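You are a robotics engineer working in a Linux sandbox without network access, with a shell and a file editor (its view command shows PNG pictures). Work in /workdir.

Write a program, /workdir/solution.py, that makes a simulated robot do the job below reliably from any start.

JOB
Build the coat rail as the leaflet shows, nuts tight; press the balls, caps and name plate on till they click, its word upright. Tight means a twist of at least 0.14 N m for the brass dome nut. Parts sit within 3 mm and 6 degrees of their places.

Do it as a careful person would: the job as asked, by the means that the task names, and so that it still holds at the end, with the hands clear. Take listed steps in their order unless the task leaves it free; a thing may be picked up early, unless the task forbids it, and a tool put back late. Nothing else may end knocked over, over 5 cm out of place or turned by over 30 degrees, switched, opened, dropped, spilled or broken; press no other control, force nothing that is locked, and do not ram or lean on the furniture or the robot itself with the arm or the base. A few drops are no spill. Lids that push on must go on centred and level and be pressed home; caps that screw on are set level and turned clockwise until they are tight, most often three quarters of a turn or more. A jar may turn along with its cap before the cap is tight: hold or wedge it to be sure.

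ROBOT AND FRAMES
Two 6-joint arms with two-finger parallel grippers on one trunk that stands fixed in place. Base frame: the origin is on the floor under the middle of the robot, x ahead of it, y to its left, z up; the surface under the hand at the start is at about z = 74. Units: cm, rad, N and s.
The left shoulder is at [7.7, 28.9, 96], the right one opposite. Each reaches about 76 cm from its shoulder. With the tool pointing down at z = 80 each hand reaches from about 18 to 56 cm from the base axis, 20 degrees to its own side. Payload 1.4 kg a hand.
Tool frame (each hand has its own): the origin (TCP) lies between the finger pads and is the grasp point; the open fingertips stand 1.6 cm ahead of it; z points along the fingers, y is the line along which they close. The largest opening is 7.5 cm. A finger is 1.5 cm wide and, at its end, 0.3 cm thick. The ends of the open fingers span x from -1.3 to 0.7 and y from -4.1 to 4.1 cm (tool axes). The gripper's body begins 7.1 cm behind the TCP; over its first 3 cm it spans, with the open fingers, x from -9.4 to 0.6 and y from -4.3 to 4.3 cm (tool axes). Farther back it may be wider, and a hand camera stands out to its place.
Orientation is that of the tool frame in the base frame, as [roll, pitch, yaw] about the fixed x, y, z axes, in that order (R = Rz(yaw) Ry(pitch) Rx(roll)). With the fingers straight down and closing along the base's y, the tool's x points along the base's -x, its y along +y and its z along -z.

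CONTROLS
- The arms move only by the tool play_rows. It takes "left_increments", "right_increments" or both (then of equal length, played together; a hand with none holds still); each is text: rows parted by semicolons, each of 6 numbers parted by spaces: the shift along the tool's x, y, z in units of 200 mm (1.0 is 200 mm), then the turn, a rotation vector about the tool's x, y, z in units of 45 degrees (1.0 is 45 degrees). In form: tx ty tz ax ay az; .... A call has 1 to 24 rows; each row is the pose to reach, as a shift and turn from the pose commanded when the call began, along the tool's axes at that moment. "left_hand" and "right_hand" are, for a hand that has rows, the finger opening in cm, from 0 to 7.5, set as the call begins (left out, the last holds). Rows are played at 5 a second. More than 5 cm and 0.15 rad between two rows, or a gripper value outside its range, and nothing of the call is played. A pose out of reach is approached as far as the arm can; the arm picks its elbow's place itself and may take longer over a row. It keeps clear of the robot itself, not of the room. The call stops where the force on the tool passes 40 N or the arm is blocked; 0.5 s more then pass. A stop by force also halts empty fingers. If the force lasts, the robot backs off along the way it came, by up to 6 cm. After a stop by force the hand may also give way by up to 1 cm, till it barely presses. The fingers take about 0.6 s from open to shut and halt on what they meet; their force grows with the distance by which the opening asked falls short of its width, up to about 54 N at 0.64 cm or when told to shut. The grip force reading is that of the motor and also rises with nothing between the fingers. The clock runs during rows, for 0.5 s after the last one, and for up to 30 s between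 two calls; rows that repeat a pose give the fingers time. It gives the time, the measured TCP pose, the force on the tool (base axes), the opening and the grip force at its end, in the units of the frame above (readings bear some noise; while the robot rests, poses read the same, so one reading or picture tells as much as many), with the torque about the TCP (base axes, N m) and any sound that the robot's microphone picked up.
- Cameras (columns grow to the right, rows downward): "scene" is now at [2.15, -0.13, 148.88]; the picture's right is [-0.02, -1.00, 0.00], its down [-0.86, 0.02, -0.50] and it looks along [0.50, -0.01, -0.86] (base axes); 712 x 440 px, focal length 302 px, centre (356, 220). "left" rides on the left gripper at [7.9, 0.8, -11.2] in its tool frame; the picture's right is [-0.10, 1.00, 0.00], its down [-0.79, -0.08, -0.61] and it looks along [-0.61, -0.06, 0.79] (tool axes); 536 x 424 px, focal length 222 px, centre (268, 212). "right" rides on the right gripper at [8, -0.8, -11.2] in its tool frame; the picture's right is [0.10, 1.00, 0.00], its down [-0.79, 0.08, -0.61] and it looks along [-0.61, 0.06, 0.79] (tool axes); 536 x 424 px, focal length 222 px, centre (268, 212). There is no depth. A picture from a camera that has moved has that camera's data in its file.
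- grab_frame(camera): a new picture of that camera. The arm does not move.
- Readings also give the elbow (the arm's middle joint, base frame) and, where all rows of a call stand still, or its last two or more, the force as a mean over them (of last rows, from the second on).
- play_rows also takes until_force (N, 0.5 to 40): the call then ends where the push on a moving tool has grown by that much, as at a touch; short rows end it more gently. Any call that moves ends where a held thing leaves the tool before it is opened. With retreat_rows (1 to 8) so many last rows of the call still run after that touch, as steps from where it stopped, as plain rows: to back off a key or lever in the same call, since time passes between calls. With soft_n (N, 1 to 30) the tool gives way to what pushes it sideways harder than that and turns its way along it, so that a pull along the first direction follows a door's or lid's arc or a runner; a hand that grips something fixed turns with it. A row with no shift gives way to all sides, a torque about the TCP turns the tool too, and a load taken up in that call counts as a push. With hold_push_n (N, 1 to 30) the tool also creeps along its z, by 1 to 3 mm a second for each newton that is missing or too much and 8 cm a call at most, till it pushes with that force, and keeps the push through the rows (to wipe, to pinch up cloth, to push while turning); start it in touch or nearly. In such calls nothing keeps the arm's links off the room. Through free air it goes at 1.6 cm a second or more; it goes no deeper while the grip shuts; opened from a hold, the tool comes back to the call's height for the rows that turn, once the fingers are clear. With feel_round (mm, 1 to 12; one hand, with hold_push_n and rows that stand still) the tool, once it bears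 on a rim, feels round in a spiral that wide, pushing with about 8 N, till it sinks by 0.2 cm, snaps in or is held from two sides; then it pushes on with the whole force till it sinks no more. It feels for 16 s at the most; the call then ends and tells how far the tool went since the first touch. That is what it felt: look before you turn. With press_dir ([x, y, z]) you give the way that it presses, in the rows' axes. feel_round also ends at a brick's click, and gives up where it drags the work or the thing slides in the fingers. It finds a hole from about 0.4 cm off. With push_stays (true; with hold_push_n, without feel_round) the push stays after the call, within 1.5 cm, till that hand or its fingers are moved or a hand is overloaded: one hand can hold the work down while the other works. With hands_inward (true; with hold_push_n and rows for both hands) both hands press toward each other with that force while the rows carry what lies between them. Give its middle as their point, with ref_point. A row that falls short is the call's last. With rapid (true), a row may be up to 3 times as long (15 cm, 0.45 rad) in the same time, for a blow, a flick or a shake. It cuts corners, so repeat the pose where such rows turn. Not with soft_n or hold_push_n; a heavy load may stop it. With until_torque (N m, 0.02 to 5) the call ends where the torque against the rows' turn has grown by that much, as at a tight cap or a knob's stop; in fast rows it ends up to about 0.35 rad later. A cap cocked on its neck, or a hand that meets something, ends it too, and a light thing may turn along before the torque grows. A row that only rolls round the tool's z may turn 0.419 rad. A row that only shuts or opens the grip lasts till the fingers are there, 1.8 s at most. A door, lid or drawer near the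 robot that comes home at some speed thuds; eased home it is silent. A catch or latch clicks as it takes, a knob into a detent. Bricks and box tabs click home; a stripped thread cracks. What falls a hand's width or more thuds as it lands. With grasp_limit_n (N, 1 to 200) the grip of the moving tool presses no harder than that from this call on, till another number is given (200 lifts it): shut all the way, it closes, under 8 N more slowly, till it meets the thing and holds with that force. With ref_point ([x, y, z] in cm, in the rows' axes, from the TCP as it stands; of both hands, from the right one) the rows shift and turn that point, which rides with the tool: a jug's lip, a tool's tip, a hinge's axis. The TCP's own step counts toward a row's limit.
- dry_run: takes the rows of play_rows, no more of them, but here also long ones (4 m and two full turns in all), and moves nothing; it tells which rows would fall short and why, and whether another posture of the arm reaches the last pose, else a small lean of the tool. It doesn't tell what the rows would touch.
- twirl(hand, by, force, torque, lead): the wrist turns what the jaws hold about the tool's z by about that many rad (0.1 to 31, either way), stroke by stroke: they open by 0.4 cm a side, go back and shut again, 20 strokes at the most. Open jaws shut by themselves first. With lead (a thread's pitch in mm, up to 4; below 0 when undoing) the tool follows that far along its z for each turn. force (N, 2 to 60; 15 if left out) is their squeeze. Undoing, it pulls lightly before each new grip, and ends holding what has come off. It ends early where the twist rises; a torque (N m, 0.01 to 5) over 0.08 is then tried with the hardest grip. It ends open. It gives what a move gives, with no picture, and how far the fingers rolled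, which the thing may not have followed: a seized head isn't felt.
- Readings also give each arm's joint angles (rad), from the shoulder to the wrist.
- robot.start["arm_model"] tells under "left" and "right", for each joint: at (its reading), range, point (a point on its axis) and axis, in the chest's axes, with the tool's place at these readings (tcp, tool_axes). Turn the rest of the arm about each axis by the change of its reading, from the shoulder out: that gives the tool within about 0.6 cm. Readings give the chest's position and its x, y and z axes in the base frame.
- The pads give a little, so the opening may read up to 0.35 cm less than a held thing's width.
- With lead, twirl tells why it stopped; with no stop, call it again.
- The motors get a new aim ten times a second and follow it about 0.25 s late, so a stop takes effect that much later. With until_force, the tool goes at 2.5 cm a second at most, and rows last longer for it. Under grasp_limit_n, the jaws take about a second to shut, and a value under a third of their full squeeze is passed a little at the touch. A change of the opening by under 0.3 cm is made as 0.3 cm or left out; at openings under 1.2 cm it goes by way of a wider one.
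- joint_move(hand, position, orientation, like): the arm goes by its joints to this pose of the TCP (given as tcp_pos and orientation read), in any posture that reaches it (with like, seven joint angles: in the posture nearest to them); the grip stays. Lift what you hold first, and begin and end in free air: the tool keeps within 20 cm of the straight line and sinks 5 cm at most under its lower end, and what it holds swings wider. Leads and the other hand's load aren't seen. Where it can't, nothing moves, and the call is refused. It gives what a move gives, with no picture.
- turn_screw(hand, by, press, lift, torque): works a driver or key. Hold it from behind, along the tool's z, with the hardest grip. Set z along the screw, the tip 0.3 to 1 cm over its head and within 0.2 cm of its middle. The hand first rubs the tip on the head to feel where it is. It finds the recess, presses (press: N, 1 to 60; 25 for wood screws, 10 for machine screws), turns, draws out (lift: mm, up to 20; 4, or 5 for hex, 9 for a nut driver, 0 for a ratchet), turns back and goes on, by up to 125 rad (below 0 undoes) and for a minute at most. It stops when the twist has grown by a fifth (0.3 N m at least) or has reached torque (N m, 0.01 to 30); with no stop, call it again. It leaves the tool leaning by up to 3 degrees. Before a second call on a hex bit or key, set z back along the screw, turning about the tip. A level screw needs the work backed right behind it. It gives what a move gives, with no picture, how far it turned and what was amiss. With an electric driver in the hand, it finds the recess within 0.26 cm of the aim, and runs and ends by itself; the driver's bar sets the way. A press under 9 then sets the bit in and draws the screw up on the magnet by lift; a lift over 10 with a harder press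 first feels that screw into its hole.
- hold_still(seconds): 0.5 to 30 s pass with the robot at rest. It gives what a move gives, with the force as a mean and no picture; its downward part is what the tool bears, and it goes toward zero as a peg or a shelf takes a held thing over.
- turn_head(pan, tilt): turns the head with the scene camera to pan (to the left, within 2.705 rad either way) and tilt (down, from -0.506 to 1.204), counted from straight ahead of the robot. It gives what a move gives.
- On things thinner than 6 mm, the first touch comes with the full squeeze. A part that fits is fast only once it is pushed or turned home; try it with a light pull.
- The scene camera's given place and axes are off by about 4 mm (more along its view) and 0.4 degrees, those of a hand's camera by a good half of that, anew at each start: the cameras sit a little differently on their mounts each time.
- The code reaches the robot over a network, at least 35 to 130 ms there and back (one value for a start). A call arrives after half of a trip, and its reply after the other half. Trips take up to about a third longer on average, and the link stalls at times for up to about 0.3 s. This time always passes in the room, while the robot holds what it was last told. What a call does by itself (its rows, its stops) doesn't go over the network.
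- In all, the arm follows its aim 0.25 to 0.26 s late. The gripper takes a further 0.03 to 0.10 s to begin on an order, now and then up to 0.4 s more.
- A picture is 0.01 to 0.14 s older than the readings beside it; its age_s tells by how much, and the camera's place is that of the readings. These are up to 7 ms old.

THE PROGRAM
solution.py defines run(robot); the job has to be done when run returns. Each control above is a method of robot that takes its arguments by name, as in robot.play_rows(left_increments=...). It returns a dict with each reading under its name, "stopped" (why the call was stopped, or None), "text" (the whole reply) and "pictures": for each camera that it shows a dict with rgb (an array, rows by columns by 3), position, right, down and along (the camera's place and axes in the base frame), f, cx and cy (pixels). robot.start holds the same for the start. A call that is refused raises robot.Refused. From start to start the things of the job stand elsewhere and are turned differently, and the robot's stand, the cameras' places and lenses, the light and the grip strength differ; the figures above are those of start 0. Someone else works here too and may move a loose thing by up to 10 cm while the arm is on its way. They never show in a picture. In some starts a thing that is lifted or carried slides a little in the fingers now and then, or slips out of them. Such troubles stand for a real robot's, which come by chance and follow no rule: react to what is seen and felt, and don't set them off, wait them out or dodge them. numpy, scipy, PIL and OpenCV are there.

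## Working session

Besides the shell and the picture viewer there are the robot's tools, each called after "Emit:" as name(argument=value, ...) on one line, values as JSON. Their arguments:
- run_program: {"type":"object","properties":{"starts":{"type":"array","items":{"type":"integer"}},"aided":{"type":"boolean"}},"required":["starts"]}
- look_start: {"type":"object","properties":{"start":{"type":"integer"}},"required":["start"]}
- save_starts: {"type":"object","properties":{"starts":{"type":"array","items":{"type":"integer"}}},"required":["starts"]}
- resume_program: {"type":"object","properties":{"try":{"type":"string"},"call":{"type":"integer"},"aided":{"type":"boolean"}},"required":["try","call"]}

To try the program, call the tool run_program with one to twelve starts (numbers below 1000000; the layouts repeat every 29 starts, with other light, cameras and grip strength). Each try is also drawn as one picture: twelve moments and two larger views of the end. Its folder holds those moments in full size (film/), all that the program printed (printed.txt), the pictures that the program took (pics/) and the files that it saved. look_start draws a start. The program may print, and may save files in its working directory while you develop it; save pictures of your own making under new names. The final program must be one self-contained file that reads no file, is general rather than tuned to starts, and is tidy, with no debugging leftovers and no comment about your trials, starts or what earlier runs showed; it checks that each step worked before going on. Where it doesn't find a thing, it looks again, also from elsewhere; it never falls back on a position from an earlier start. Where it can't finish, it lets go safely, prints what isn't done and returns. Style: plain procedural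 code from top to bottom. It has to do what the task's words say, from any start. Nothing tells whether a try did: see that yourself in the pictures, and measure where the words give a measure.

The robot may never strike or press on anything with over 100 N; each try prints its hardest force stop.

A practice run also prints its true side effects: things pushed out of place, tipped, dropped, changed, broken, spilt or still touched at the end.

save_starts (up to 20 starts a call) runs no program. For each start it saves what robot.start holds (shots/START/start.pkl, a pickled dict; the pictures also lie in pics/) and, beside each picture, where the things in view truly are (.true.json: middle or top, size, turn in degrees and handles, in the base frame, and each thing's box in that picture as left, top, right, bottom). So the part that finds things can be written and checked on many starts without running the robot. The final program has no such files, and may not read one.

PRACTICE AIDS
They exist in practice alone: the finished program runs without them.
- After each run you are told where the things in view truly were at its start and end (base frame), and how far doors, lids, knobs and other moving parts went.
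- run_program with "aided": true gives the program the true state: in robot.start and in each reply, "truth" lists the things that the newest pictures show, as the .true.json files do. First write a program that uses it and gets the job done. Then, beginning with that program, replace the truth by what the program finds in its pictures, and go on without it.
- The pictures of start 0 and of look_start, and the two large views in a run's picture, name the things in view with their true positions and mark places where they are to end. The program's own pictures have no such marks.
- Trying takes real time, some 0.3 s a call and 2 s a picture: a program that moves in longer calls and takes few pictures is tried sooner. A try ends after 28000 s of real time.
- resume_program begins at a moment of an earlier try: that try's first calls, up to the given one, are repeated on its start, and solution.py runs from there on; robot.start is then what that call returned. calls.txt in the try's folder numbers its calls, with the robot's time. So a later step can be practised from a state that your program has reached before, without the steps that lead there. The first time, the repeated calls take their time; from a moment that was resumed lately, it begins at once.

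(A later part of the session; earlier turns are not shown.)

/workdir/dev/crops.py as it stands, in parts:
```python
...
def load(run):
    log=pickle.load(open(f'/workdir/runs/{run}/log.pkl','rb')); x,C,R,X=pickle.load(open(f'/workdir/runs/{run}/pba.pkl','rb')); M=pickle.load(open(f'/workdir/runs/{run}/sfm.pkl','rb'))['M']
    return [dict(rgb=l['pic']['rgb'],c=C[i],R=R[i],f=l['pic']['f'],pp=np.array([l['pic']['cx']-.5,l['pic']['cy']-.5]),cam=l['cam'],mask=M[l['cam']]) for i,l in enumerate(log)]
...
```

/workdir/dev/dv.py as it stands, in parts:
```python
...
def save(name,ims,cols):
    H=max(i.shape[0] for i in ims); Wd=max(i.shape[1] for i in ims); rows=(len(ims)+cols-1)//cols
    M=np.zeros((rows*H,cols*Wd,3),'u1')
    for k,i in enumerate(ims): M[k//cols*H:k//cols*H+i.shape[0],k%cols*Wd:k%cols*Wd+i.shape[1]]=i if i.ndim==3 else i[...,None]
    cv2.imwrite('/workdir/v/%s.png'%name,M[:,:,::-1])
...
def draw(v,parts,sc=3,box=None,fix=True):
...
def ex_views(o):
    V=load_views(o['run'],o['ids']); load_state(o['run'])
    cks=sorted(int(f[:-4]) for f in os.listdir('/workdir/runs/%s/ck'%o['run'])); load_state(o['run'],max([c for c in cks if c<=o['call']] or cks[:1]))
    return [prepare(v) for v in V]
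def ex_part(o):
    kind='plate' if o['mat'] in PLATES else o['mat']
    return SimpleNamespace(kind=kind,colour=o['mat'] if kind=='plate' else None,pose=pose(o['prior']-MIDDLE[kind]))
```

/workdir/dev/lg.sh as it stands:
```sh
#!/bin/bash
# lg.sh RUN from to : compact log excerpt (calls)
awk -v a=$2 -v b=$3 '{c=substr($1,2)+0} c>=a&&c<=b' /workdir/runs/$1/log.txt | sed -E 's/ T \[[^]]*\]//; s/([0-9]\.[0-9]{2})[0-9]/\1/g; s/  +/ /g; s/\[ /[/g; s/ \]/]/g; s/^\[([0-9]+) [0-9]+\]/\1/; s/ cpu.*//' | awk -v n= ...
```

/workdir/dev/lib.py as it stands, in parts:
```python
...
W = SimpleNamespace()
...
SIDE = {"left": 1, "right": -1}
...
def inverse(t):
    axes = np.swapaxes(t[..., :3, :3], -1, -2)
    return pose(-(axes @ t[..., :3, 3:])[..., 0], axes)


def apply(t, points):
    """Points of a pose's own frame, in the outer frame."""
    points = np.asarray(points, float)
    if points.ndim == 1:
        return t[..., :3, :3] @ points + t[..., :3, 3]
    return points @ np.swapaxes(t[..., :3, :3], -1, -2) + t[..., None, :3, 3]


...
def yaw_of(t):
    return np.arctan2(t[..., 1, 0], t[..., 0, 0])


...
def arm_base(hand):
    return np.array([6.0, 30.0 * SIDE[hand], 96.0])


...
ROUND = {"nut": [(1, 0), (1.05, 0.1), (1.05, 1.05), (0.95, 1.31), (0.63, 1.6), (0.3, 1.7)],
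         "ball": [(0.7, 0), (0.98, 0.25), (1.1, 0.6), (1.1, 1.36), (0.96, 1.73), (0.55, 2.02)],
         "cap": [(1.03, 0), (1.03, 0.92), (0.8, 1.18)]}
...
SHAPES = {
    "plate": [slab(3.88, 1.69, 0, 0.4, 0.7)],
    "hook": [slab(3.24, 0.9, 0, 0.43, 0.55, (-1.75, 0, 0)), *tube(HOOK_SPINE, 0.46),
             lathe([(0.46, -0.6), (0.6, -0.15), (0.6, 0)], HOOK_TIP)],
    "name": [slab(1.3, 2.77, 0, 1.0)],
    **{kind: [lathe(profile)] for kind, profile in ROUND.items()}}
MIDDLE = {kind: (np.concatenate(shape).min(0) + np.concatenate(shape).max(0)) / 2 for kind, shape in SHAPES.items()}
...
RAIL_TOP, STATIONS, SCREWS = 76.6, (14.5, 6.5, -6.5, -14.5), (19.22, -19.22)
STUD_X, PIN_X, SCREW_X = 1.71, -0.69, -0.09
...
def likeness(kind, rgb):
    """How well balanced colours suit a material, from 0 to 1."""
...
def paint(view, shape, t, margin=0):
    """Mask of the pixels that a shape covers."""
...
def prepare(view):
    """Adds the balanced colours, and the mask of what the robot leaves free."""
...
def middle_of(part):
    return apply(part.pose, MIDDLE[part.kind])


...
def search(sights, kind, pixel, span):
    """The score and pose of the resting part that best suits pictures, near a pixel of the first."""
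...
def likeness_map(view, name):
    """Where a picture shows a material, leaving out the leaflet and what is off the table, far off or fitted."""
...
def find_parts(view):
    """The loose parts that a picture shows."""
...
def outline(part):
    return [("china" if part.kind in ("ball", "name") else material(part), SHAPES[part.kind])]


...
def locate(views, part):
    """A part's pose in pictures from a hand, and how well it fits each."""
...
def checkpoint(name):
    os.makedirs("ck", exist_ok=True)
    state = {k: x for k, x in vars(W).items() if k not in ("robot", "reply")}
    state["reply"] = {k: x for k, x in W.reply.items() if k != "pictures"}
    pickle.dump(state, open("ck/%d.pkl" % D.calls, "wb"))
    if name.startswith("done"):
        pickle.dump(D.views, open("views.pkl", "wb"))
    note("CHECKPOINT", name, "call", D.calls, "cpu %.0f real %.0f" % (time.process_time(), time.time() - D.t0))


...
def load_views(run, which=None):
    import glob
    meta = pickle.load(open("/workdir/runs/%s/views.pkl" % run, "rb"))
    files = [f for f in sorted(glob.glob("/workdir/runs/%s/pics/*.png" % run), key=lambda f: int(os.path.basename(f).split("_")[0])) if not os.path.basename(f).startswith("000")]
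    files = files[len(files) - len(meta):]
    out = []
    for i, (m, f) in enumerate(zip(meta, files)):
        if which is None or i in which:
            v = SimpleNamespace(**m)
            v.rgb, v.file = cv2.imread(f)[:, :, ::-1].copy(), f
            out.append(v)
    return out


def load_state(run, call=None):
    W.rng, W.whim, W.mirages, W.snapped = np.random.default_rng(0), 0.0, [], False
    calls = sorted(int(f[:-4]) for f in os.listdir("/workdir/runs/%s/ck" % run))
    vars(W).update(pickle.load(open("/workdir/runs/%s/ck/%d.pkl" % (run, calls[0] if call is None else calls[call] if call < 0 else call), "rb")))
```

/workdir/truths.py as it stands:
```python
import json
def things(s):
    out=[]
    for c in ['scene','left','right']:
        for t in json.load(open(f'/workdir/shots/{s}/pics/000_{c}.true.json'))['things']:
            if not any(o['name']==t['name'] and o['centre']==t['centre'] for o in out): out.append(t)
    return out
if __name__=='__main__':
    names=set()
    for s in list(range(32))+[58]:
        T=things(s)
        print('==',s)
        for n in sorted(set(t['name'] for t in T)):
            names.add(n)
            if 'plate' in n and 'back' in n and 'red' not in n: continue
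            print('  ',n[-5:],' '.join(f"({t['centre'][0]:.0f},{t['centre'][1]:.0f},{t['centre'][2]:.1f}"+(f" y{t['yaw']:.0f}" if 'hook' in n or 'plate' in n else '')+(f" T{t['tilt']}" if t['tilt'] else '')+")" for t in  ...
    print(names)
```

```bash
cd /workdir/dev; grep "CHECKPOINT" ../runs/029_start20/log.txt | sed -E 's/CHECKPOINT//; s/call [0-9]+.*//' | tr '\n' ';'; echo; grep " plan " ../runs/029_start20/log.txt | cut -c1-90; ls ../runs/029_start20/ ../runs/029_start20/film
```

```text
[65 91]  calibrated ;[104 148]  hover plate 0 ;[133 176]  done plate 0 ;[166 223]  hover plate 1 ;[185 241]  done plate 1 ;[216 285]  hover plate 2 ;[237 307]  done plate 2 ;[276 359]  hover plate 3 ;[339 405]  hover plate 3 ;[399 449]  hover plate 3 ;[489 553]  hover plate 3 ;[538 596]  done plate 3 ;[569 643]  hover hook 0 ;[604 674]  done hook 0 ;[637 724]  hover hook 1 ;[657 748]  done hook 1 ;[696 798]  hover hook 2 ;[714 818]  done hook 2 ;[765 878]  hover hook 3 ;[801 912]  done hook 3 ;[833 957]  hover nut 0 ;[963 1184]  done nut 0 ;[994 1230]  hover nut 1 ;[1125 1460]  done nut 1 ;[1180 1569]  done nut 2 ;[1234 1662]  done nut 3 ;[1274 1723]  hover ball 0 ;[1414 1880]  hover ball 0 ;[1476 1920]  hover ball 0 ;[1534 1959]  hover ball 0 ;[1620 2069]  done ball 0 ;[1729 2248]  hover ball 1 ;[1752 2270]  done ball 1 ;[1868 2414]  hover cap 0 ;[1889 2435]  done cap 0 ;[1920 2472]  hover cap 1 ;[1994 2550]  done cap 1 ;[2062 2692]  done name 0 ;
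[73 120] plan left direct 0.185 4.860 yaw 10 pitch 30 [3.36]
[142 198] plan left direct 0.508 4.860 yaw 10 pitch 30 [3.36]
[194 262] plan left direct 0.269 4.860 yaw 10 pitch 41 [3.36]
[246 330] plan left direct 4.002 4.860 yaw 10 pitch 50 [3.36]
[466 521] plan left direct 2.990 4.860 yaw 0 pitch 50 [3.36]
[547 618] plan left direct 0.339 3.300 yaw 24 pitch 50 [1.8]
[613 696] plan left direct 0.169 3.300 yaw 1 pitch 30 [1.8]
[666 766] plan left direct 0.261 3.300 yaw 9 pitch 40 [1.8]
[723 836] plan left direct 0.340 3.300 yaw 82 pitch 50 [1.8]
[811 930] plan left direct 5.568 3.640 yaw -10 pitch 30 [2.14]
[972 1203] plan left direct 14.418 3.640 yaw -0 pitch 30 [2.14]
[1250 1693] plan left direct 0.336 3.700 yaw -60 pitch 50 [2.2]
[1351 1805] plan right staged 2.765 3.700 yaw 80 pitch -0 [2.2]
[1376 1847] plan left direct 0.184 3.700 yaw -80 pitch 30 [2.2]
[1653 2135] plan left staged 6.836 3.700 yaw -8 pitch -17 [2.2]
[1676 2172] plan right staged 4.483 3.700 yaw -56 pitch -33 [2.2]
[1707 2223] plan left direct 0.236 3.700 yaw -50 pitch 30 [2.2]
[1760 2287] plan right staged 2.998 3.550 yaw 40 pitch 50 [2.05]
[1815 2346] plan right staged 3.049 3.550 yaw 20 pitch 50 [2.05]
[1837 2381] plan left direct 0.177 3.550 yaw 20 pitch 30 [2.05]
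[1897 2448] plan right direct 0.249 3.550 yaw 30 pitch 40 [2.05]
[1955 2510] plan right direct 0.319 3.550 yaw 20 pitch 40 [2.05]
../runs/029_start20/:
calls.txt
ck
film
film.png
log.txt
pics
printed.txt
rows.pkl
solution.py
views.pkl

../runs/029_start20/film:
00_0s.png
01_170s.png
02_562s.png
03_918s.png
04_1498s.png
05_1603s.png
06_1774s.png
07_2054s.png
08_2333s.png
09_2555s.png
10_2629s.png
11_2699s.png
```

View /workdir/runs/029_start20/film/11_2699s.png

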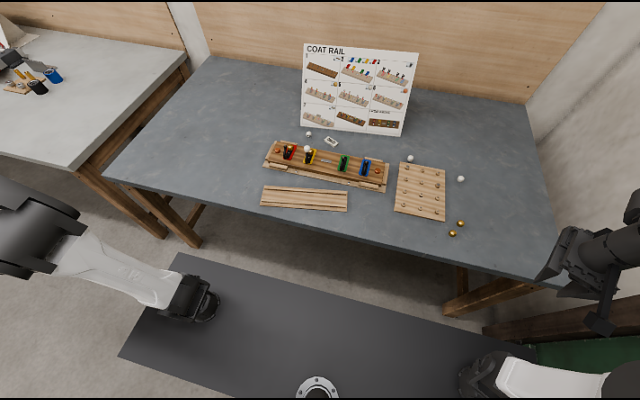

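```bash
cd /workdir/dev; export OMP_NUM_THREADS=1 OPENBLAS_NUM_THREADS=1; cat > t41.py <<'E'
from dv import *
import glob
for s in range(29):
    run=sorted(glob.glob('/workdir/runs/02[389]_start%d'%s))[-1].split('/')[-1]; load_state(run)
    H=[middle_of(p) for p in W.parts if p.kind=='hook']
    print(s,run[:3],'rail %.0f,%.0f yaw %.0f'%(*W.rail[:2,3],np.degrees(yaw_of(W.rail))),'rack %.0f,%.0f'%tuple(W.rack[:2,3]),'board %.0f,%.0f'%tuple(W.board[:2,3]),'leaf %.0f'%apply(inverse(W.rail),W.leaflet[:3,3])[0],
      'stud r',[int(min(np.linalg.norm((apply(W.rail,[STUD_X,y,0])-arm_base(h))[:2]) for h in SIDE)) for y in STATIONS],
      'max r',{k:int(max([min(np.linalg.norm((middle_of(p)-arm_base(h))[:2]) for h in SIDE) for p in W.parts if p.kind==k]+[0])) for k in ('hook','nut','ball','name')}, 'n', ''.join(str(sum(p.kind==k for p in W.parts)) for k in ('plate','hook','nut','ball','cap','name')))
E
python3 t41.py
```

```text
0 029 rail 54,10 yaw 0 rack 41,16 board 54,-31 leaf 17 stud r [50, 51, 56, 56] max r {'hook': 60, 'nut': 62, 'ball': 63, 'name': 42} n 444421
1 023 rail 54,19 yaw -0 rack 37,17 board 51,-17 leaf 17 stud r [49, 49, 52, 55] max r {'hook': 54, 'nut': 43, 'ball': 66, 'name': 66} n 444421
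2 023 rail 44,30 yaw 0 rack 28,30 board 49,-7 leaf 16 stud r [41, 39, 40, 42] max r {'hook': 69, 'nut': 53, 'ball': 45, 'name': 29} n 443421
3 023 rail 50,25 yaw 0 rack 35,29 board 44,-9 leaf 14 stud r [46, 45, 46, 49] max r {'hook': 60, 'nut': 48, 'ball': 57, 'name': 34} n 444421
4 023 rail 54,25 yaw 0 rack 38,32 board 49,-9 leaf 18 stud r [50, 49, 50, 53] max r {'hook': 65, 'nut': 61, 'ball': 65, 'name': 53} n 444421
5 023 rail 44,14 yaw 0 rack 29,19 board 48,-24 leaf 18 stud r [40, 41, 45, 50] max r {'hook': 56, 'nut': 37, 'ball': 64, 'name': 37} n 444421
6 023 rail 48,30 yaw 0 rack 29,34 board 46,-4 leaf 17 stud r [46, 44, 44, 46] max r {'hook': 72, 'nut': 48, 'ball': 80, 'name': 51} n 444421
7 023 rail 44,25 yaw 0 rack 29,21 board 43,-10 leaf 19 stud r [40, 39, 41, 44] max r {'hook': 68, 'nut': 57, 'ball': 59, 'name': 53} n 444421
8 023 rail 48,30 yaw 0 rack 32,32 board 44,-6 leaf 16 stud r [46, 44, 44, 46] max r {'hook': 57, 'nut': 62, 'ball': 61, 'name': 67} n 444421
9 023 rail 64,10 yaw -0 rack 48,14 board 55,-29 leaf 19 stud r [60, 61, 65, 65] max r {'hook': 74, 'nut': 69, 'ball': 51, 'name': 43} n 444421
10 028 rail 59,15 yaw 0 rack 42,19 board 54,-21 leaf 17 stud r [54, 54, 58, 61] max r {'hook': 75, 'nut': 64, 'ball': 55, 'name': 45} n 444421
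11 028 rail 49,20 yaw 0 rack 33,18 board 49,-17 leaf 19 stud r [44, 44, 47, 50] max r {'hook': 54, 'nut': 62, 'ball': 60, 'name': 37} n 443421
12 028 rail 49,30 yaw 0 rack 31,31 board 51,-5 leaf 14 stud r [46, 45, 44, 46] max r {'hook': 56, 'nut': 50, 'ball': 59, 'name': 33} n 444421
13 028 rail 49,20 yaw 0 rack 31,25 board 40,-18 leaf 20 stud r [45, 45, 47, 51] max r {'hook': 68, 'nut': 48, 'ball': 41, 'name': 37} n 444421
14 028 rail 49,15 yaw 0 rack 34,19 board 49,-25 leaf 19 stud r [44, 45, 49, 53] max r {'hook': 57, 'nut': 56, 'ball': 33, 'name': 40} n 444421
15 028 rail 44,20 yaw 0 rack 25,28 board 42,-15 leaf 19 stud r [39, 39, 42, 46] max r {'hook': 61, 'nut': 52, 'ball': 58, 'name': 33} n 444421
16 028 rail 49,25 yaw -0 rack 32,24 board 47,-12 leaf 17 stud r [45, 44, 46, 48] max r {'hook': 59, 'nut': 58, 'ball': 70, 'name': 28} n 444421
17 028 rail 49,15 yaw 0 rack 35,16 board 48,-20 leaf 10 stud r [44, 45, 49, 53] max r {'hook': 59, 'nut': 51, 'ball': 42, 'name': 24} n 444421
18 028 rail 44,25 yaw 0 rack 29,27 board 41,-11 leaf 18 stud r [40, 39, 41, 44] max r {'hook': 54, 'nut': 58, 'ball': 51, 'name': 28} n 444421
19 028 rail 49,15 yaw -0 rack 33,22 board 47,-24 leaf 18 stud r [44, 45, 49, 53] max r {'hook': 62, 'nut': 61, 'ball': 53, 'name': 38} n 444421
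20 029 rail 64,15 yaw -0 rack 48,19 board 61,-20 leaf 20 stud r [59, 60, 63, 66] max r {'hook': 63, 'nut': 49, 'ball': 71, 'name': 72} n 444421
21 029 rail 54,25 yaw 0 rack 34,26 board 51,-10 leaf 17 stud r [50, 49, 50, 53] max r {'hook': 71, 'nut': 52, 'ball': 67, 'name': 38} n 444421
22 029 rail 49,10 yaw -0 rack 30,19 board 56,-28 leaf 17 stud r [45, 46, 52, 51] max r {'hook': 54, 'nut': 58, 'ball': 65, 'name': 32} n 444421
23 029 rail 49,25 yaw 0 rack 33,28 board 47,-12 leaf 16 stud r [45, 44, 46, 48] max r {'hook': 59, 'nut': 43, 'ball': 62, 'name': 35} n 444421
24 029 rail 44,20 yaw -0 rack 28,28 board 41,-16 leaf 18 stud r [40, 40, 43, 47] max r {'hook': 50, 'nut': 34, 'ball': 54, 'name': 32} n 444421
25 029 rail 54,20 yaw -0 rack 38,32 board 50,-18 leaf 19 stud r [49, 49, 52, 55] max r {'hook': 71, 'nut': 64, 'ball': 56, 'name': 44} n 443421
26 029 rail 44,10 yaw -0 rack 30,16 board 41,-26 leaf 19 stud r [40, 42, 47, 47] max r {'hook': 53, 'nut': 42, 'ball': 58, 'name': 27} n 444421
27 029 rail 54,10 yaw 0 rack 39,5 board 51,-25 leaf 16 stud r [49, 51, 55, 55] max r {'hook': 63, 'nut': 53, 'ball': 61, 'name': 30} n 444421
28 029 rail 44,10 yaw 0 rack 25,9 board 42,-26 leaf 17 stud r [40, 42, 47, 47] max r {'hook': 53, 'nut': 55, 'ball': 50, 'name': 31} n 444421
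```

```bash
cd /workdir/dev; ./lg.sh 029_start22 1160 1600 | grep -E "examine|truth|TROUBLE|over|plan|check|shut|thud" | cut -c1-130 | head -70
```

```text
1160 TROUBLE a ball does not snap in
1170 examine left ball [51.15 17.92 77.6] -> [49.64 16.65 78.20] tilt 86 yaw -121 [0.12 0.12 0.10]
1170 truth [46.5, 16.4, 84.1] err [3.14 0.25 -5.89] yaw 105.00 tilt 0
1170 TROUBLE a ball is not where it was seen
1180 examine left ball [42.17 31.76 75.6] -> [42.88 32.06 74.75] tilt 82 yaw 179 [0.16 0.09 0.23]
1180 truth [46.6, 24.5, 84.0] err [-3.71 7.57 -9.24] yaw 131.00 tilt 0
1180 plan left staged 27.58 2.70 yaw 0 pitch 32 [2.2]
1182 over [-0.02 0.19 0.00] 0.06
1182 TROUBLE a ball has moved
1191 examine left ball [42.35 31.77 75.6] -> [42.80 32.09 74.70] tilt 88 yaw 2 [0.18 0.12 0.18]
1191 truth [46.6, 24.5, 84.0] err [-3.79 7.59 -9.29] yaw 131.00 tilt 0
1191 plan left staged 24.16 2.70 yaw 2 pitch 32 [2.2]
1193 over [0.00 0.00 0.00] 0.07
1193 TROUBLE a ball has moved
1202 examine right ball [48.19 -15.31 75.] -> [47.87 -15.25 75.12] tilt 0 yaw -0 [0.61 0.38 0.48]
1202 truth [48.0, -15.2, 75.0] err [-0.12 -0.06 0.13] yaw 81.00 tilt 0
1202 plan right direct 0.51 3.70 yaw 70 pitch 40 [2.2]
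1210 over [0.00 -0.09 -0.00] 0.38
1213 shut 2.04 2.20
1218 hover [0.24 0.20 2.37] [-0.00 0.02 0.02] 0.46 yaw 60 pitch 41
1220 hover [0.28 0.26 2.33] [-0.02 -0.07 -0.06] 0.45 yaw 60 pitch 41
1222 hover [0.40 0.45 2.33] [-0.15 -0.10 -0.16] 0.44 yaw 60 pitch 42
1224 hover [0.45 0.58 2.22] [-0.15 -0.16 -0.22] 0.43 yaw 60 pitch 42
1226 hover [0.39 0.48 2.27] [-0.15 -0.14 -0.20] 0.43 yaw 60 pitch 42
1228 hover [0.41 0.56 2.24] [-0.16 -0.19 -0.25] 0.41 yaw 60 pitch 42
1230 hover [0.46 0.64 2.22] [-0.18 -0.25 -0.31] 0.37 yaw 60 pitch 42
1232 hover [0.23 0.63 1.88] [0.08 -0.21 -0.13] 0.10 yaw 60 pitch 43
1234 hover [0.50 0.17 1.89] [-0.07 0.03 -0.03] 0.06 yaw 60 pitch 42
1236 hover [0.16 0.57 1.96] [0.02 -0.16 -0.13] 0.10 yaw 61 pitch 41
1238 hover [0.11 0.54 1.81] [0.18 -0.25 -0.09] 0.08 yaw 60 pitch 42
1240 hover [0.22 0.29 1.61] [0.17 -0.13 0.00] 0.04 yaw 60 pitch 42
1240 CHECKPOINT hover ball 1 call 1240
1278 hover [-1.31 -1.78 0.05] [0.05 0.04 0.08] 0.53 yaw 60 pitch 34
1280 hover [-1.29 -1.75 0.03] [0.15 0.01 0.14] 0.52 yaw 60 pitch 35
1282 hover [-1.10 -1.68 0.18] [0.07 0.14 0.18] 0.51 yaw 60 pitch 36
1284 hover [-1.04 -1.59 0.23] [0.01 0.16 0.16] 0.51 yaw 60 pitch 36
1286 hover [-1.03 -1.58 0.40] [0.08 0.21 0.26] 0.47 yaw 60 pitch 36
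1287 >> play_rows {} ['heard: thud']
1288 hover [1.65 2.06 3.42] [-0.02 0.12 0.11] 0.46 yaw 60 pitch 47
1290 hover [1.12 1.83 2.78] [0.05 -0.06 0.00] 0.47 yaw 61 pitch 45
1292 hover [0.38 0.95 1.64] [0.18 -0.16 0.01] 0.47 yaw 61 pitch 43
1294 hover [0.22 0.39 2.13] [0.19 -0.14 0.03] 0.49 yaw 61 pitch 41
1296 hover [0.18 0.14 1.70] [0.13 -0.10 0.01] 0.49 yaw 60 pitch 41
1298 hover [0.12 0.12 1.43] [0.13 -0.1 0.01] 0.49 yaw 60 pitch 41
1300 hover [0.08 0.07 1.18] [0.13 -0.10 0.00] 0.50 yaw 60 pitch 41
1300 CHECKPOINT hover ball 1 call 1300
1321 check ball 1 [0.01 -0.09 0.13] [-0.01 -0.01 0.] [0.35 0.55 0.26]
1321 truth [46.5, 16.4, 84.0] err [-0.09 -0.12 0.17] yaw 73.00 tilt 0
1330 examine left ball [42.35 31.76 75.6] -> [42.90 31.93 74.53] tilt 93 yaw -179 [0.20 0.18 0.09]
1330 truth [46.6, 24.5, 84.0] err [-3.7 7.43 -9.46] yaw 131.00 tilt 0
1330 plan left staged 29.90 2.70 yaw 2 pitch 27 [2.2]
1332 over [0.00 0.03 0.00] 0.03
1332 TROUBLE a ball has moved
1341 examine left ball [42.53 31.76 75.6] -> [42.87 32.21 74.15] tilt 108 yaw -8 [0.11 0.15 0.1]
1341 truth [46.6, 24.5, 84.0] err [-3.72 7.72 -9.85] yaw 131.00 tilt 0
1341 TROUBLE a ball is not where it was seen
1350 examine right ball [71.09 -27.99 75.] -> [70.65 -27.56 74.95] tilt 174 yaw -159 [0.39 0.38 0.27]
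1350 truth [70.7, -27.6, 75.0] err [-0.04 0.04 -0.04] yaw 134.00 tilt 180
1350 plan right staged 7.64 3.70 yaw 1 pitch 46 [2.2]
1352 over [0.01 -0.3 0.05] 0.32
1355 shut 2.04 2.20
1373 examine left ball [32. -10.5 75.15] -> [31.73 -10.59 75.34] tilt 75 yaw 118 [0.36 0.45 0.51]
1373 truth [31.9, -10.6, 75.1] err [-0.16 0. 0.25] yaw 31.00 tilt 90
1381 examine right ball [31.73 -10.59 75.34] -> [31.74 -10.56 75.19] tilt 87 yaw 125 [0.43 0.35 0.17]
1381 truth [31.9, -10.6, 75.1] err [-0.16 0.03 0.1] yaw 31.00 tilt 90
1381 plan right staged 4.43 3.70 yaw 125 pitch -27 [2.2]
1383 over [-0.02 0.03 0.01] 0.46
1386 shut 2.06 2.20
1403 examine right ball [47. -43.5 75.11] -> [46.75 -43.31 75.18] tilt 0 yaw 0 [0.39 0.52 0.62]
1403 truth [46.9, -43.3, 75.0] err [-0.14 -0.01 0.19] yaw -104.00 tilt 0
```

```bash
cd /workdir/dev; export OMP_NUM_THREADS=1 OPENBLAS_NUM_THREADS=1; cat > t42.py <<'E'
import re,glob,numpy as np
for f in sorted(glob.glob('/workdir/runs/02[89]_start*/log.txt')):
    F=[]
    for l in open(f):
        m=re.search(r' work 0 ([\d.]+) \[(.*?)\] F \[(.*?)\]',l)
        if m and float(m[1])<0.25: F.append([float(x) for x in m[3].split()])
    F=np.array(F)
    if len(F): print(f.split('/')[3],len(F),np.percentile(F[:,2],[0,10,50,90,100]).round(1))
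E
python3 t42.py
```

```text
028_start10 11 [-1.3 -0.8 -0.2  0.8  2.1]
028_start11 5 [-0.8 -0.5 -0.1  0.3  0.5]
028_start12 5 [-0.8 -0.7 -0.2  0.6  0.8]
028_start13 5 [-0.5 -0.5  0.   0.6  0.9]
028_start14 6 [-0.7 -0.5 -0.1  0.6  0.7]
028_start15 8 [-0.5 -0.4  0.2  2.1  3.3]
028_start16 5 [-0.9 -0.9 -0.3  0.3  0.3]
028_start17 11 [-1.4 -0.9 -0.2  3.8  4.4]
028_start18 5 [-0.8 -0.7 -0.2  0.4  0.6]
028_start19 14 [-0.6 -0.6 -0.2  6.8  9. ]
029_start0 25 [-1.  -0.8  0.2  1.   2.1]
029_start20 16 [-1.1 -0.8 -0.   1.8  6.4]
029_start21 15 [-1.6 -1.   0.   0.8  1.6]
029_start22 15 [-1.1 -0.9  0.2  0.9  1.2]
029_start23 13 [-1.7 -0.8  0.1  0.7  0.9]
029_start24 17 [-1.3 -0.8  0.1  1.   1.2]
029_start25 21 [-1.7 -1.1  0.2  1.2  5.4]
029_start26 19 [-1.5 -1.   0.   1.   2.5]
029_start27 23 [-1.5 -0.7  0.   1.2  4.1]
029_start28 15 [-0.7 -0.5  0.2  1.1  1.2]
```

```bash
cd /workdir/dev; export OMP_NUM_THREADS=1 OPENBLAS_NUM_THREADS=1; ./lg.sh 029_start22 1440 1730 | grep -E "examine|truth|TROUBLE|shut|ASIDE" | cut -c1-130 | head -40; cat > t43.py <<'E'
from dv import *
run='029_start22'; load_state(run,1591)
meta=pickle.load(open('/workdir/runs/%s/views.pkl'%run,'rb'))
ids=[i for i,m in enumerate(meta) if m['camera']=='scene']
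V=load_views(run,ids); v=[v for v in V if int(os.path.basename(v.file).split('_')[0])<1591][-1]; print(v.file)
prepare(v); P=find_parts(v); print([(p.kind,middle_of(p).round(1),round(p.score,2)) for p in P]); print([(t['name'],t['centre']) for t in v.truth if 'ball' in t['name']])
a=draw(v,P,3); b=draw(SimpleNamespace(**{**vars(v),'rgb':np.repeat((255*likeness_map(v,'ball')).astype('u1')[...,None],3,2)}),P,3)
save('a',[a,b],1)
E
python3 t43.py
```

```text
1447 truth [46.5, 3.5, 84.0] err [-0.11 -0.11 0.17] yaw -84.00 tilt 0
1459 examine right ball [38.18 -40.90 75.] -> [38.18 -40.91 74.73] tilt 130 yaw 115 [0.12 0.18 0.13]
1459 truth [46.5, 3.5, 84.0] err [-8.32 -44.41 -9.27] yaw -84.00 tilt 0
1459 TROUBLE a ball is not where it was seen
1472 examine right ball [36.27 -38.85 75.] -> [36.13 -38.24 74.16] tilt 117 yaw -130 [0.23 0.16 0.18]
1472 truth [46.5, 3.5, 84.0] err [-10.37 -41.75 -9.83] yaw -84.00 tilt 0
1472 ASIDE name [37.18 -39.95 74.5]
1478 examine right name [37.18 -39.95 74.5] -> [37.16 -39.78 74.55] tilt 0 yaw 43 [0.91 0.94 0.71]
1483 shut 5.52 5.54
1498 examine right ball [36.13 -38.24 74.16] -> [37.26 -39.53 75.36] tilt 71 yaw -119 [0.00 0.00 0.00]
1498 truth [46.5, 3.5, 84.0] err [-9.23 -43.03 -8.63] yaw -84.00 tilt 0
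1498 TROUBLE a ball is not where it was seen
1508 examine right ball [28.83 -58.39 75.] -> [28.83 -58.61 75.06] tilt 101 yaw 57 [0.15 0.15 0.21]
1508 truth [46.5, 3.5, 84.0] err [-17.67 -62.12 -8.93] yaw -84.00 tilt 0
1513 shut 2.52 2.20
1514 TROUBLE the fingers missed a ball
1523 examine right ball [29.37 -57.74 75.] -> [28.89 -58.06 74.62] tilt 121 yaw -1 [0.14 0.14 0.14]
1523 truth [46.5, 3.5, 84.0] err [-17.61 -61.57 -9.38] yaw -84.00 tilt 0
1523 TROUBLE a ball is not where it was seen
1532 examine right ball [31.05 -55.36 75.] -> [30.91 -54.77 74.71] tilt 122 yaw -32 [0.14 0.12 0.21]
1532 truth [46.5, 3.5, 84.0] err [-15.59 -58.28 -9.28] yaw -84.00 tilt 0
1532 TROUBLE a ball is not where it was seen
1590 TROUBLE no loose ball is to be seen
1599 examine right cap [64.55 -22.31 76.27] -> [64.52 -22.52 76.38] tilt 0 yaw 0 [0.51 0.45 0.47]
1599 truth [64.7, -22.4, 76.3] err [-0.17 -0.12 0.09] yaw -91.00 tilt 0
1604 shut 1.90 2.05
1622 examine left cap [33.5 -3. 74.57] -> [33.41 -2.82 74.67] tilt 0 yaw 0 [0.53 0.57 0.62]
1633 shut 1.97 2.05
1671 examine right cap [58.84 -33.62 76.27] -> [58.88 -33.63 76.32] tilt 0 yaw 0 [0.43 0.43 0.37]
1682 shut 1.98 2.05
1720 examine left name [52.29 19.57 77.1] -> [51.86 21.09 78.88] tilt 0 yaw -30 [0.10 0.18 0.10]
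1720 TROUBLE a name is not where it was seen
/workdir/runs/029_start22/pics/1586_scene.png
[('name', array([52.3, 19.6, 77.1]), np.float64(0.4)), ('ball', array([42.3, 31.8, 75.6]), np.float64(0.45)), ('cap', array([ 58.7, -33.4,  76.3]), np.float64(0.93)), ('cap', array([ 64.5, -22.3,  76.3]), np.float64(0.93))]
[('white ball', [46.5, 3.5, 84.0]), ('white ball', [46.6, 24.5, 84.0]), ('white ball', [46.5, 16.4, 84.0]), ('white ball', [51.5, 19.2, 77.7])]
```

View /workdir/v/a.png

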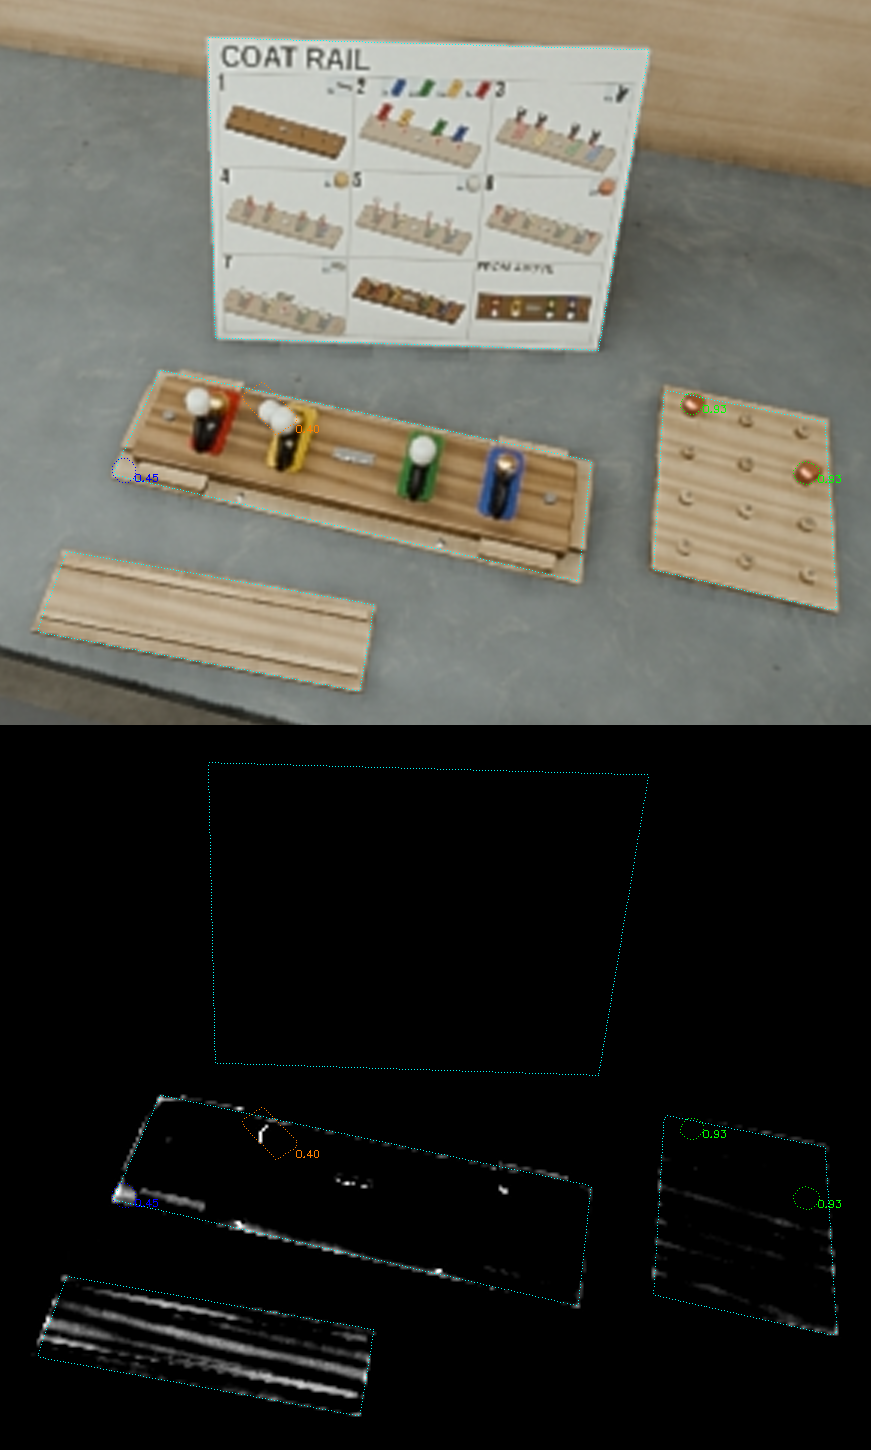

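```bash
cd /workdir/dev; export OMP_NUM_THREADS=1 OPENBLAS_NUM_THREADS=1; cat t34.py; cat t40.py; python3 - <<'E'
import pickle,numpy as np
E=pickle.load(open('exam.pkl','rb')); print(len(E)); print({k:v for k,v in E[5].items()})
E
```

```text
"""dataset of examines: (run, view ids, kind, prior middle, result, truth)"""
from dv import *
import glob,re
out=[]
for d in sorted(sum([glob.glob('/workdir/runs/%s_start*'%r) for r in sys.argv[1].split(',')],[])):
    run=d.split('/')[-1]; meta=pickle.load(open(d+'/views.pkl','rb'))
    ids=[m['n'] for m in meta if m['tag']=='examine' and m['camera']!='scene']
    L=open(d+'/log.txt').read().split('\n'); k=0
    for i,l in enumerate(L):
        m=re.search(r'^\[(\d+) \d+\] examine (\w+) (\w+) \[([^\]]*)\] -> \[([^\]]*)\] tilt (\S+)',l)
        if not m: continue
        prior=np.array(m.group(4).split(),float)
        while k+2<len(ids):
            g=[meta[j] for j in ids[k:k+3]]
            px=[project(SimpleNamespace(**v),prior) for v in g]
            if ids[k+2]-ids[k]==2 and all(v['camera']==m.group(2) and 110<p[0]<430 and 40<p[1]<150 and np.linalg.norm(v['pose'][:3,3]-prior)<30 for v,p in zip(g,px)): break
            k+=1
        else: break
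        t=re.search(r'truth \[([^\]]*)\] err.*yaw (\S+) tilt (\S+)',L[i+1])
        out.append(dict(run=run,call=int(m.group(1)),ids=ids[k:k+3],mat=m.group(3),prior=prior,got=np.array(m.group(5).split(),float),tilt=float(m.group(6)),
                        true=np.array(t.group(1).split(','),float) if t else None,tyaw=float(t.group(2)) if t else None,ttilt=float(t.group(3)) if t else None))
        k+=3
pickle.dump(out,open('exam.pkl','wb'))
import collections
print(collections.Counter(o['mat'] for o in out))
for kind in ('nut','ball'):
    v=[o for o in out if o['mat']==kind and o['true'] is not None and np.linalg.norm(o['true']-o['got'])<2]
    print(kind,len(v),collections.Counter((int(round(o['ttilt']/15)*15),int(round(o['tilt']/15)*15)) for o in v))
from dv import *
S=pickle.load(open('round2.pkl','rb')); tilt=np.degrees(np.arccos(DIRECTIONS[:,2]))
CAP={2927:90,2578:90,2556:148,2905:150,2804:180,3044:17,2433:180,2462:180,2752:165,2779:180,2812:180}
t0=time.time()
for kind in ROUND:
    K=[o for o in S if o['mat']==kind]
    for o in K:
        if kind=='cap' and o['run']=='029_start0': o['ttilt']=CAP.get(o['call'],0)
        t,q=locate_round(o['V'],SimpleNamespace(kind=kind,colour=None),o['t']); c=D.info
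        right=np.abs(tilt-o['ttilt'])<12; wrong=np.abs(tilt-o['ttilt'])>25
        o['m']=c[wrong].min()-c[right].min(); o['e']=np.degrees(np.arccos(np.clip(t[2,2],-1,1))); o['err']=apply(t,MIDDLE[kind])-o['true']; o['qq']=np.median(q)
        o['txt']='%s/%d t%d>%d m%.0f %s'%(o['run'][9:],o['call'],o['ttilt'],o['e'],o['m'],o['err'].round(2))
    print(kind,len(K),'margin',np.percentile([o['m'] for o in K],[0,5,25,50]).round(1),'upright wrong',sum(o['e']>1 for o in K if o['ttilt']<2),'q',np.percentile([o['qq'] for o in K],[0,5,50]).round(2))
    for sel in ([o for o in K if o['ttilt']<2],[o for o in K if o['ttilt']>=2]):
        e=np.array([o['err'] for o in sel]); o0=np.array([o['got']-o['true'] for o in sel]); print('   err',e.mean(0).round(2),e.std(0).round(2),'old',o0.mean(0).round(2),o0.std(0).round(2))
    for o in sorted(K,key=lambda o:o['m'])[:5]: print('   ',o['txt'])
print((time.time()-t0)/len(S))
512
{'run': '028_start10', 'call': 424, 'ids': [100, 101, 102], 'mat': 'green', 'prior': array([42.128,  8.899, 75.75 ]), 'got': array([42.122,  8.929, 75.781]), 'tilt': 0.0, 'true': array([42.6,  8.9, 75.7]), 'tyaw': -91.0, 'ttilt': 0.0}
```

```bash
cd /workdir/dev; export OMP_NUM_THREADS=1 OPENBLAS_NUM_THREADS=1; cat > t44.py <<'E'
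from dv import *
E=pickle.load(open('exam.pkl','rb')); out=[]
def fill(views,part,t):
    r=[]
    for v in views:
        inner=paint(v,SHAPES[part.kind],t); like=likeness(outline(part)[0][0],v.colours)
        ring=(paint(v,SHAPES[part.kind],t,5)-paint(v,SHAPES[part.kind],t,2))*v.free; inner=cv2.erode(inner,np.ones((3,3)))*v.free
        r.append(((like*inner).sum()/max(inner.sum(),1),(like*ring).sum()/max(ring.sum(),1)))
    return np.array(r)
for k,o in enumerate(E):
    if o['mat'] not in ROUND or o['true'] is None: continue
    real=np.linalg.norm(o['true']-o['prior'])<2.5
    if real and k%2: continue
    V=ex_views(o); p=ex_part(o); t,q=locate(V,p); f=fill(V,p,t)
    out.append((o['mat'],real,o['run'],o['call'],q,f,np.linalg.norm(o['true']-apply(t,MIDDLE[p.kind]))))
pickle.dump(out,open('t44.pkl','wb'))
for kind in ROUND:
    R=[o for o in out if o[0]==kind and o[1]]
    print(kind,len(R),'q',np.percentile([np.median(o[4]) for o in R],[0,2,10,50]).round(2),'fill',np.percentile([np.median(o[5][:,0]) for o in R],[0,2,10,50]).round(2))
    for o in sorted(R,key=lambda o:np.median(o[4]))[:3]+[o for o in out if o[0]==kind and not o[1]]: print('  ',o[1],o[2],o[3],o[4].round(2),o[5].T.round(2).tolist(),round(o[6],1))
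E
time python3 t44.py
```

```text
nut 75 q [0.27 0.3  0.45 0.55] fill [0.46 0.53 0.86 0.93]
   True 029_start23 640 [0.53 0.25 0.27] [[0.99, 0.41, 0.6], [0.0, 0.0, 0.0]] 0.2
   True 029_start0 831 [0.45 0.25 0.3 ] [[0.87, 0.46, 0.44], [0.0, 0.03, 0.0]] 0.3
   True 029_start23 678 [0.6  0.16 0.3 ] [[0.94, 0.12, 0.46], [0.01, 0.0, 0.0]] 0.3
   False 029_start23 783 [0.06 0.09 0.02] [[0.29, 0.33, 0.05], [0.18, 0.25, 0.04]] 15.0
   False 029_start23 818 [0.17 0.09 0.06] [[0.18, 0.17, 0.15], [0.03, 0.11, 0.06]] 21.8
   False 029_start23 857 [0.64 0.55 0.57] [[0.93, 0.89, 0.91], [0.0, 0.0, 0.0]] 24.2
   False 029_start23 956 [0.63 0.5  0.59] [[0.93, 0.9, 0.91], [0.0, 0.0, 0.0]] 25.3
   False 029_start25 652 [0.01 0.01 0.01] [[0.0, 0.0, 0.0], [0.0, 0.0, 0.0]] 8.2
ball 45 q [0.32 0.37 0.41 0.52] fill [0.75 0.76 0.84 0.94]
   True 029_start27 1912 [0.5  0.17 0.32] [[0.92, 0.6, 0.76], [0.0, 0.0, 0.0]] 0.5
   True 028_start10 756 [0.38 0.32 0.57] [[0.95, 0.69, 0.96], [0.02, 0.01, 0.01]] 0.4
   True 029_start27 1291 [0.28 0.48 0.39] [[0.71, 0.87, 0.84], [0.04, 0.14, 0.15]] 0.5
   False 029_start20 1341 [0.03 0.05 0.07] [[0.0, 0.05, 0.08], [0.03, 0.03, 0.07]] 13.7
   False 029_start22 1170 [0.11 0.11 0.13] [[0.07, 0.31, 0.11], [0.0, 0.21, 0.0]] 6.7
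   False 029_start22 1180 [0.17 0.11 0.2 ] [[0.89, 0.4, 0.98], [0.16, 0.05, 0.25]] 12.5
   False 029_start22 1191 [0.16 0.12 0.16] [[0.6, 0.43, 0.89], [0.1, 0.02, 0.23]] 12.5
   False 029_start22 1330 [0.19 0.16 0.08] [[0.84, 0.86, 0.26], [0.26, 0.17, 0.03]] 12.6
   False 029_start22 1341 [0.1  0.15 0.08] [[0.52, 0.76, 0.41], [0.06, 0.23, 0.03]] 13.0
   False 029_start22 1459 [0.24 0.14 0.2 ] [[0.68, 0.56, 0.93], [0.29, 0.25, 0.41]] 46.2
   False 029_start22 1472 [0.24 0.34 0.33] [[0.75, 0.66, 0.78], [0.27, 0.31, 0.45]] 44.0
   False 029_start22 1498 [0.   0.01 0.01] [[0.0, 0.0, 0.0], [0.0, 0.0, 0.0]] 43.7
   False 029_start22 1508 [0.15 0.16 0.18] [[0.65, 0.65, 0.63], [0.43, 0.38, 0.27]] 65.2
   False 029_start22 1523 [0.18 0.15 0.2 ] [[0.65, 0.78, 0.79], [0.32, 0.32, 0.39]] 64.7
   False 029_start22 1532 [0.2  0.15 0.21] [[0.77, 0.49, 0.75], [0.38, 0.31, 0.21]] 61.0
   False 029_start27 1442 [0.1  0.03 0.09] [[0.99, 0.0, 0.13], [0.67, 0.0, 0.0]] 9.3
cap 9 q [0.45 0.45 0.45 0.53] fill [0.72 0.73 0.76 0.82]
   True 029_start24 1442 [0.5  0.45 0.4 ] [[0.81, 0.83, 0.33], [0.0, 0.0, 0.0]] 0.6
   True 029_start26 1448 [0.46 0.36 0.5 ] [[0.99, 0.48, 0.8], [0.0, 0.01, 0.0]] 0.3
   True 029_start21 1393 [0.5  0.51 0.48] [[0.72, 0.78, 0.71], [0.0, 0.0, 0.0]] 0.5
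   False 029_start0 2462 [0.6  0.51 0.61] [[1.0, 0.87, 0.99], [0.0, 0.0, 0.0]] 32.3
   False 029_start24 1373 [0.28 0.43 0.56] [[0.57, 0.5, 0.96], [0.0, 0.0, 0.0]] 11.9
   False 029_start24 1381 [0.41 0.46 0.4 ] [[0.58, 0.75, 0.69], [0.05, 0.0, 0.0]] 12.0
   False 029_start26 1383 [0.53 0.33 0.57] [[0.97, 0.46, 0.88], [0.0, 0.0, 0.0]] 12.3
   False 029_start27 2170 [0.6  0.43 0.61] [[0.96, 0.43, 0.91], [0.0, 0.0, 0.0]] 60.9
   False 029_start28 1322 [0.56 0.6  0.52] [[0.87, 0.85, 0.93], [0.0, 0.0, 0.01]] 12.7
real	1m2.312s
user	0m57.415s
sys	0m3.184s
```

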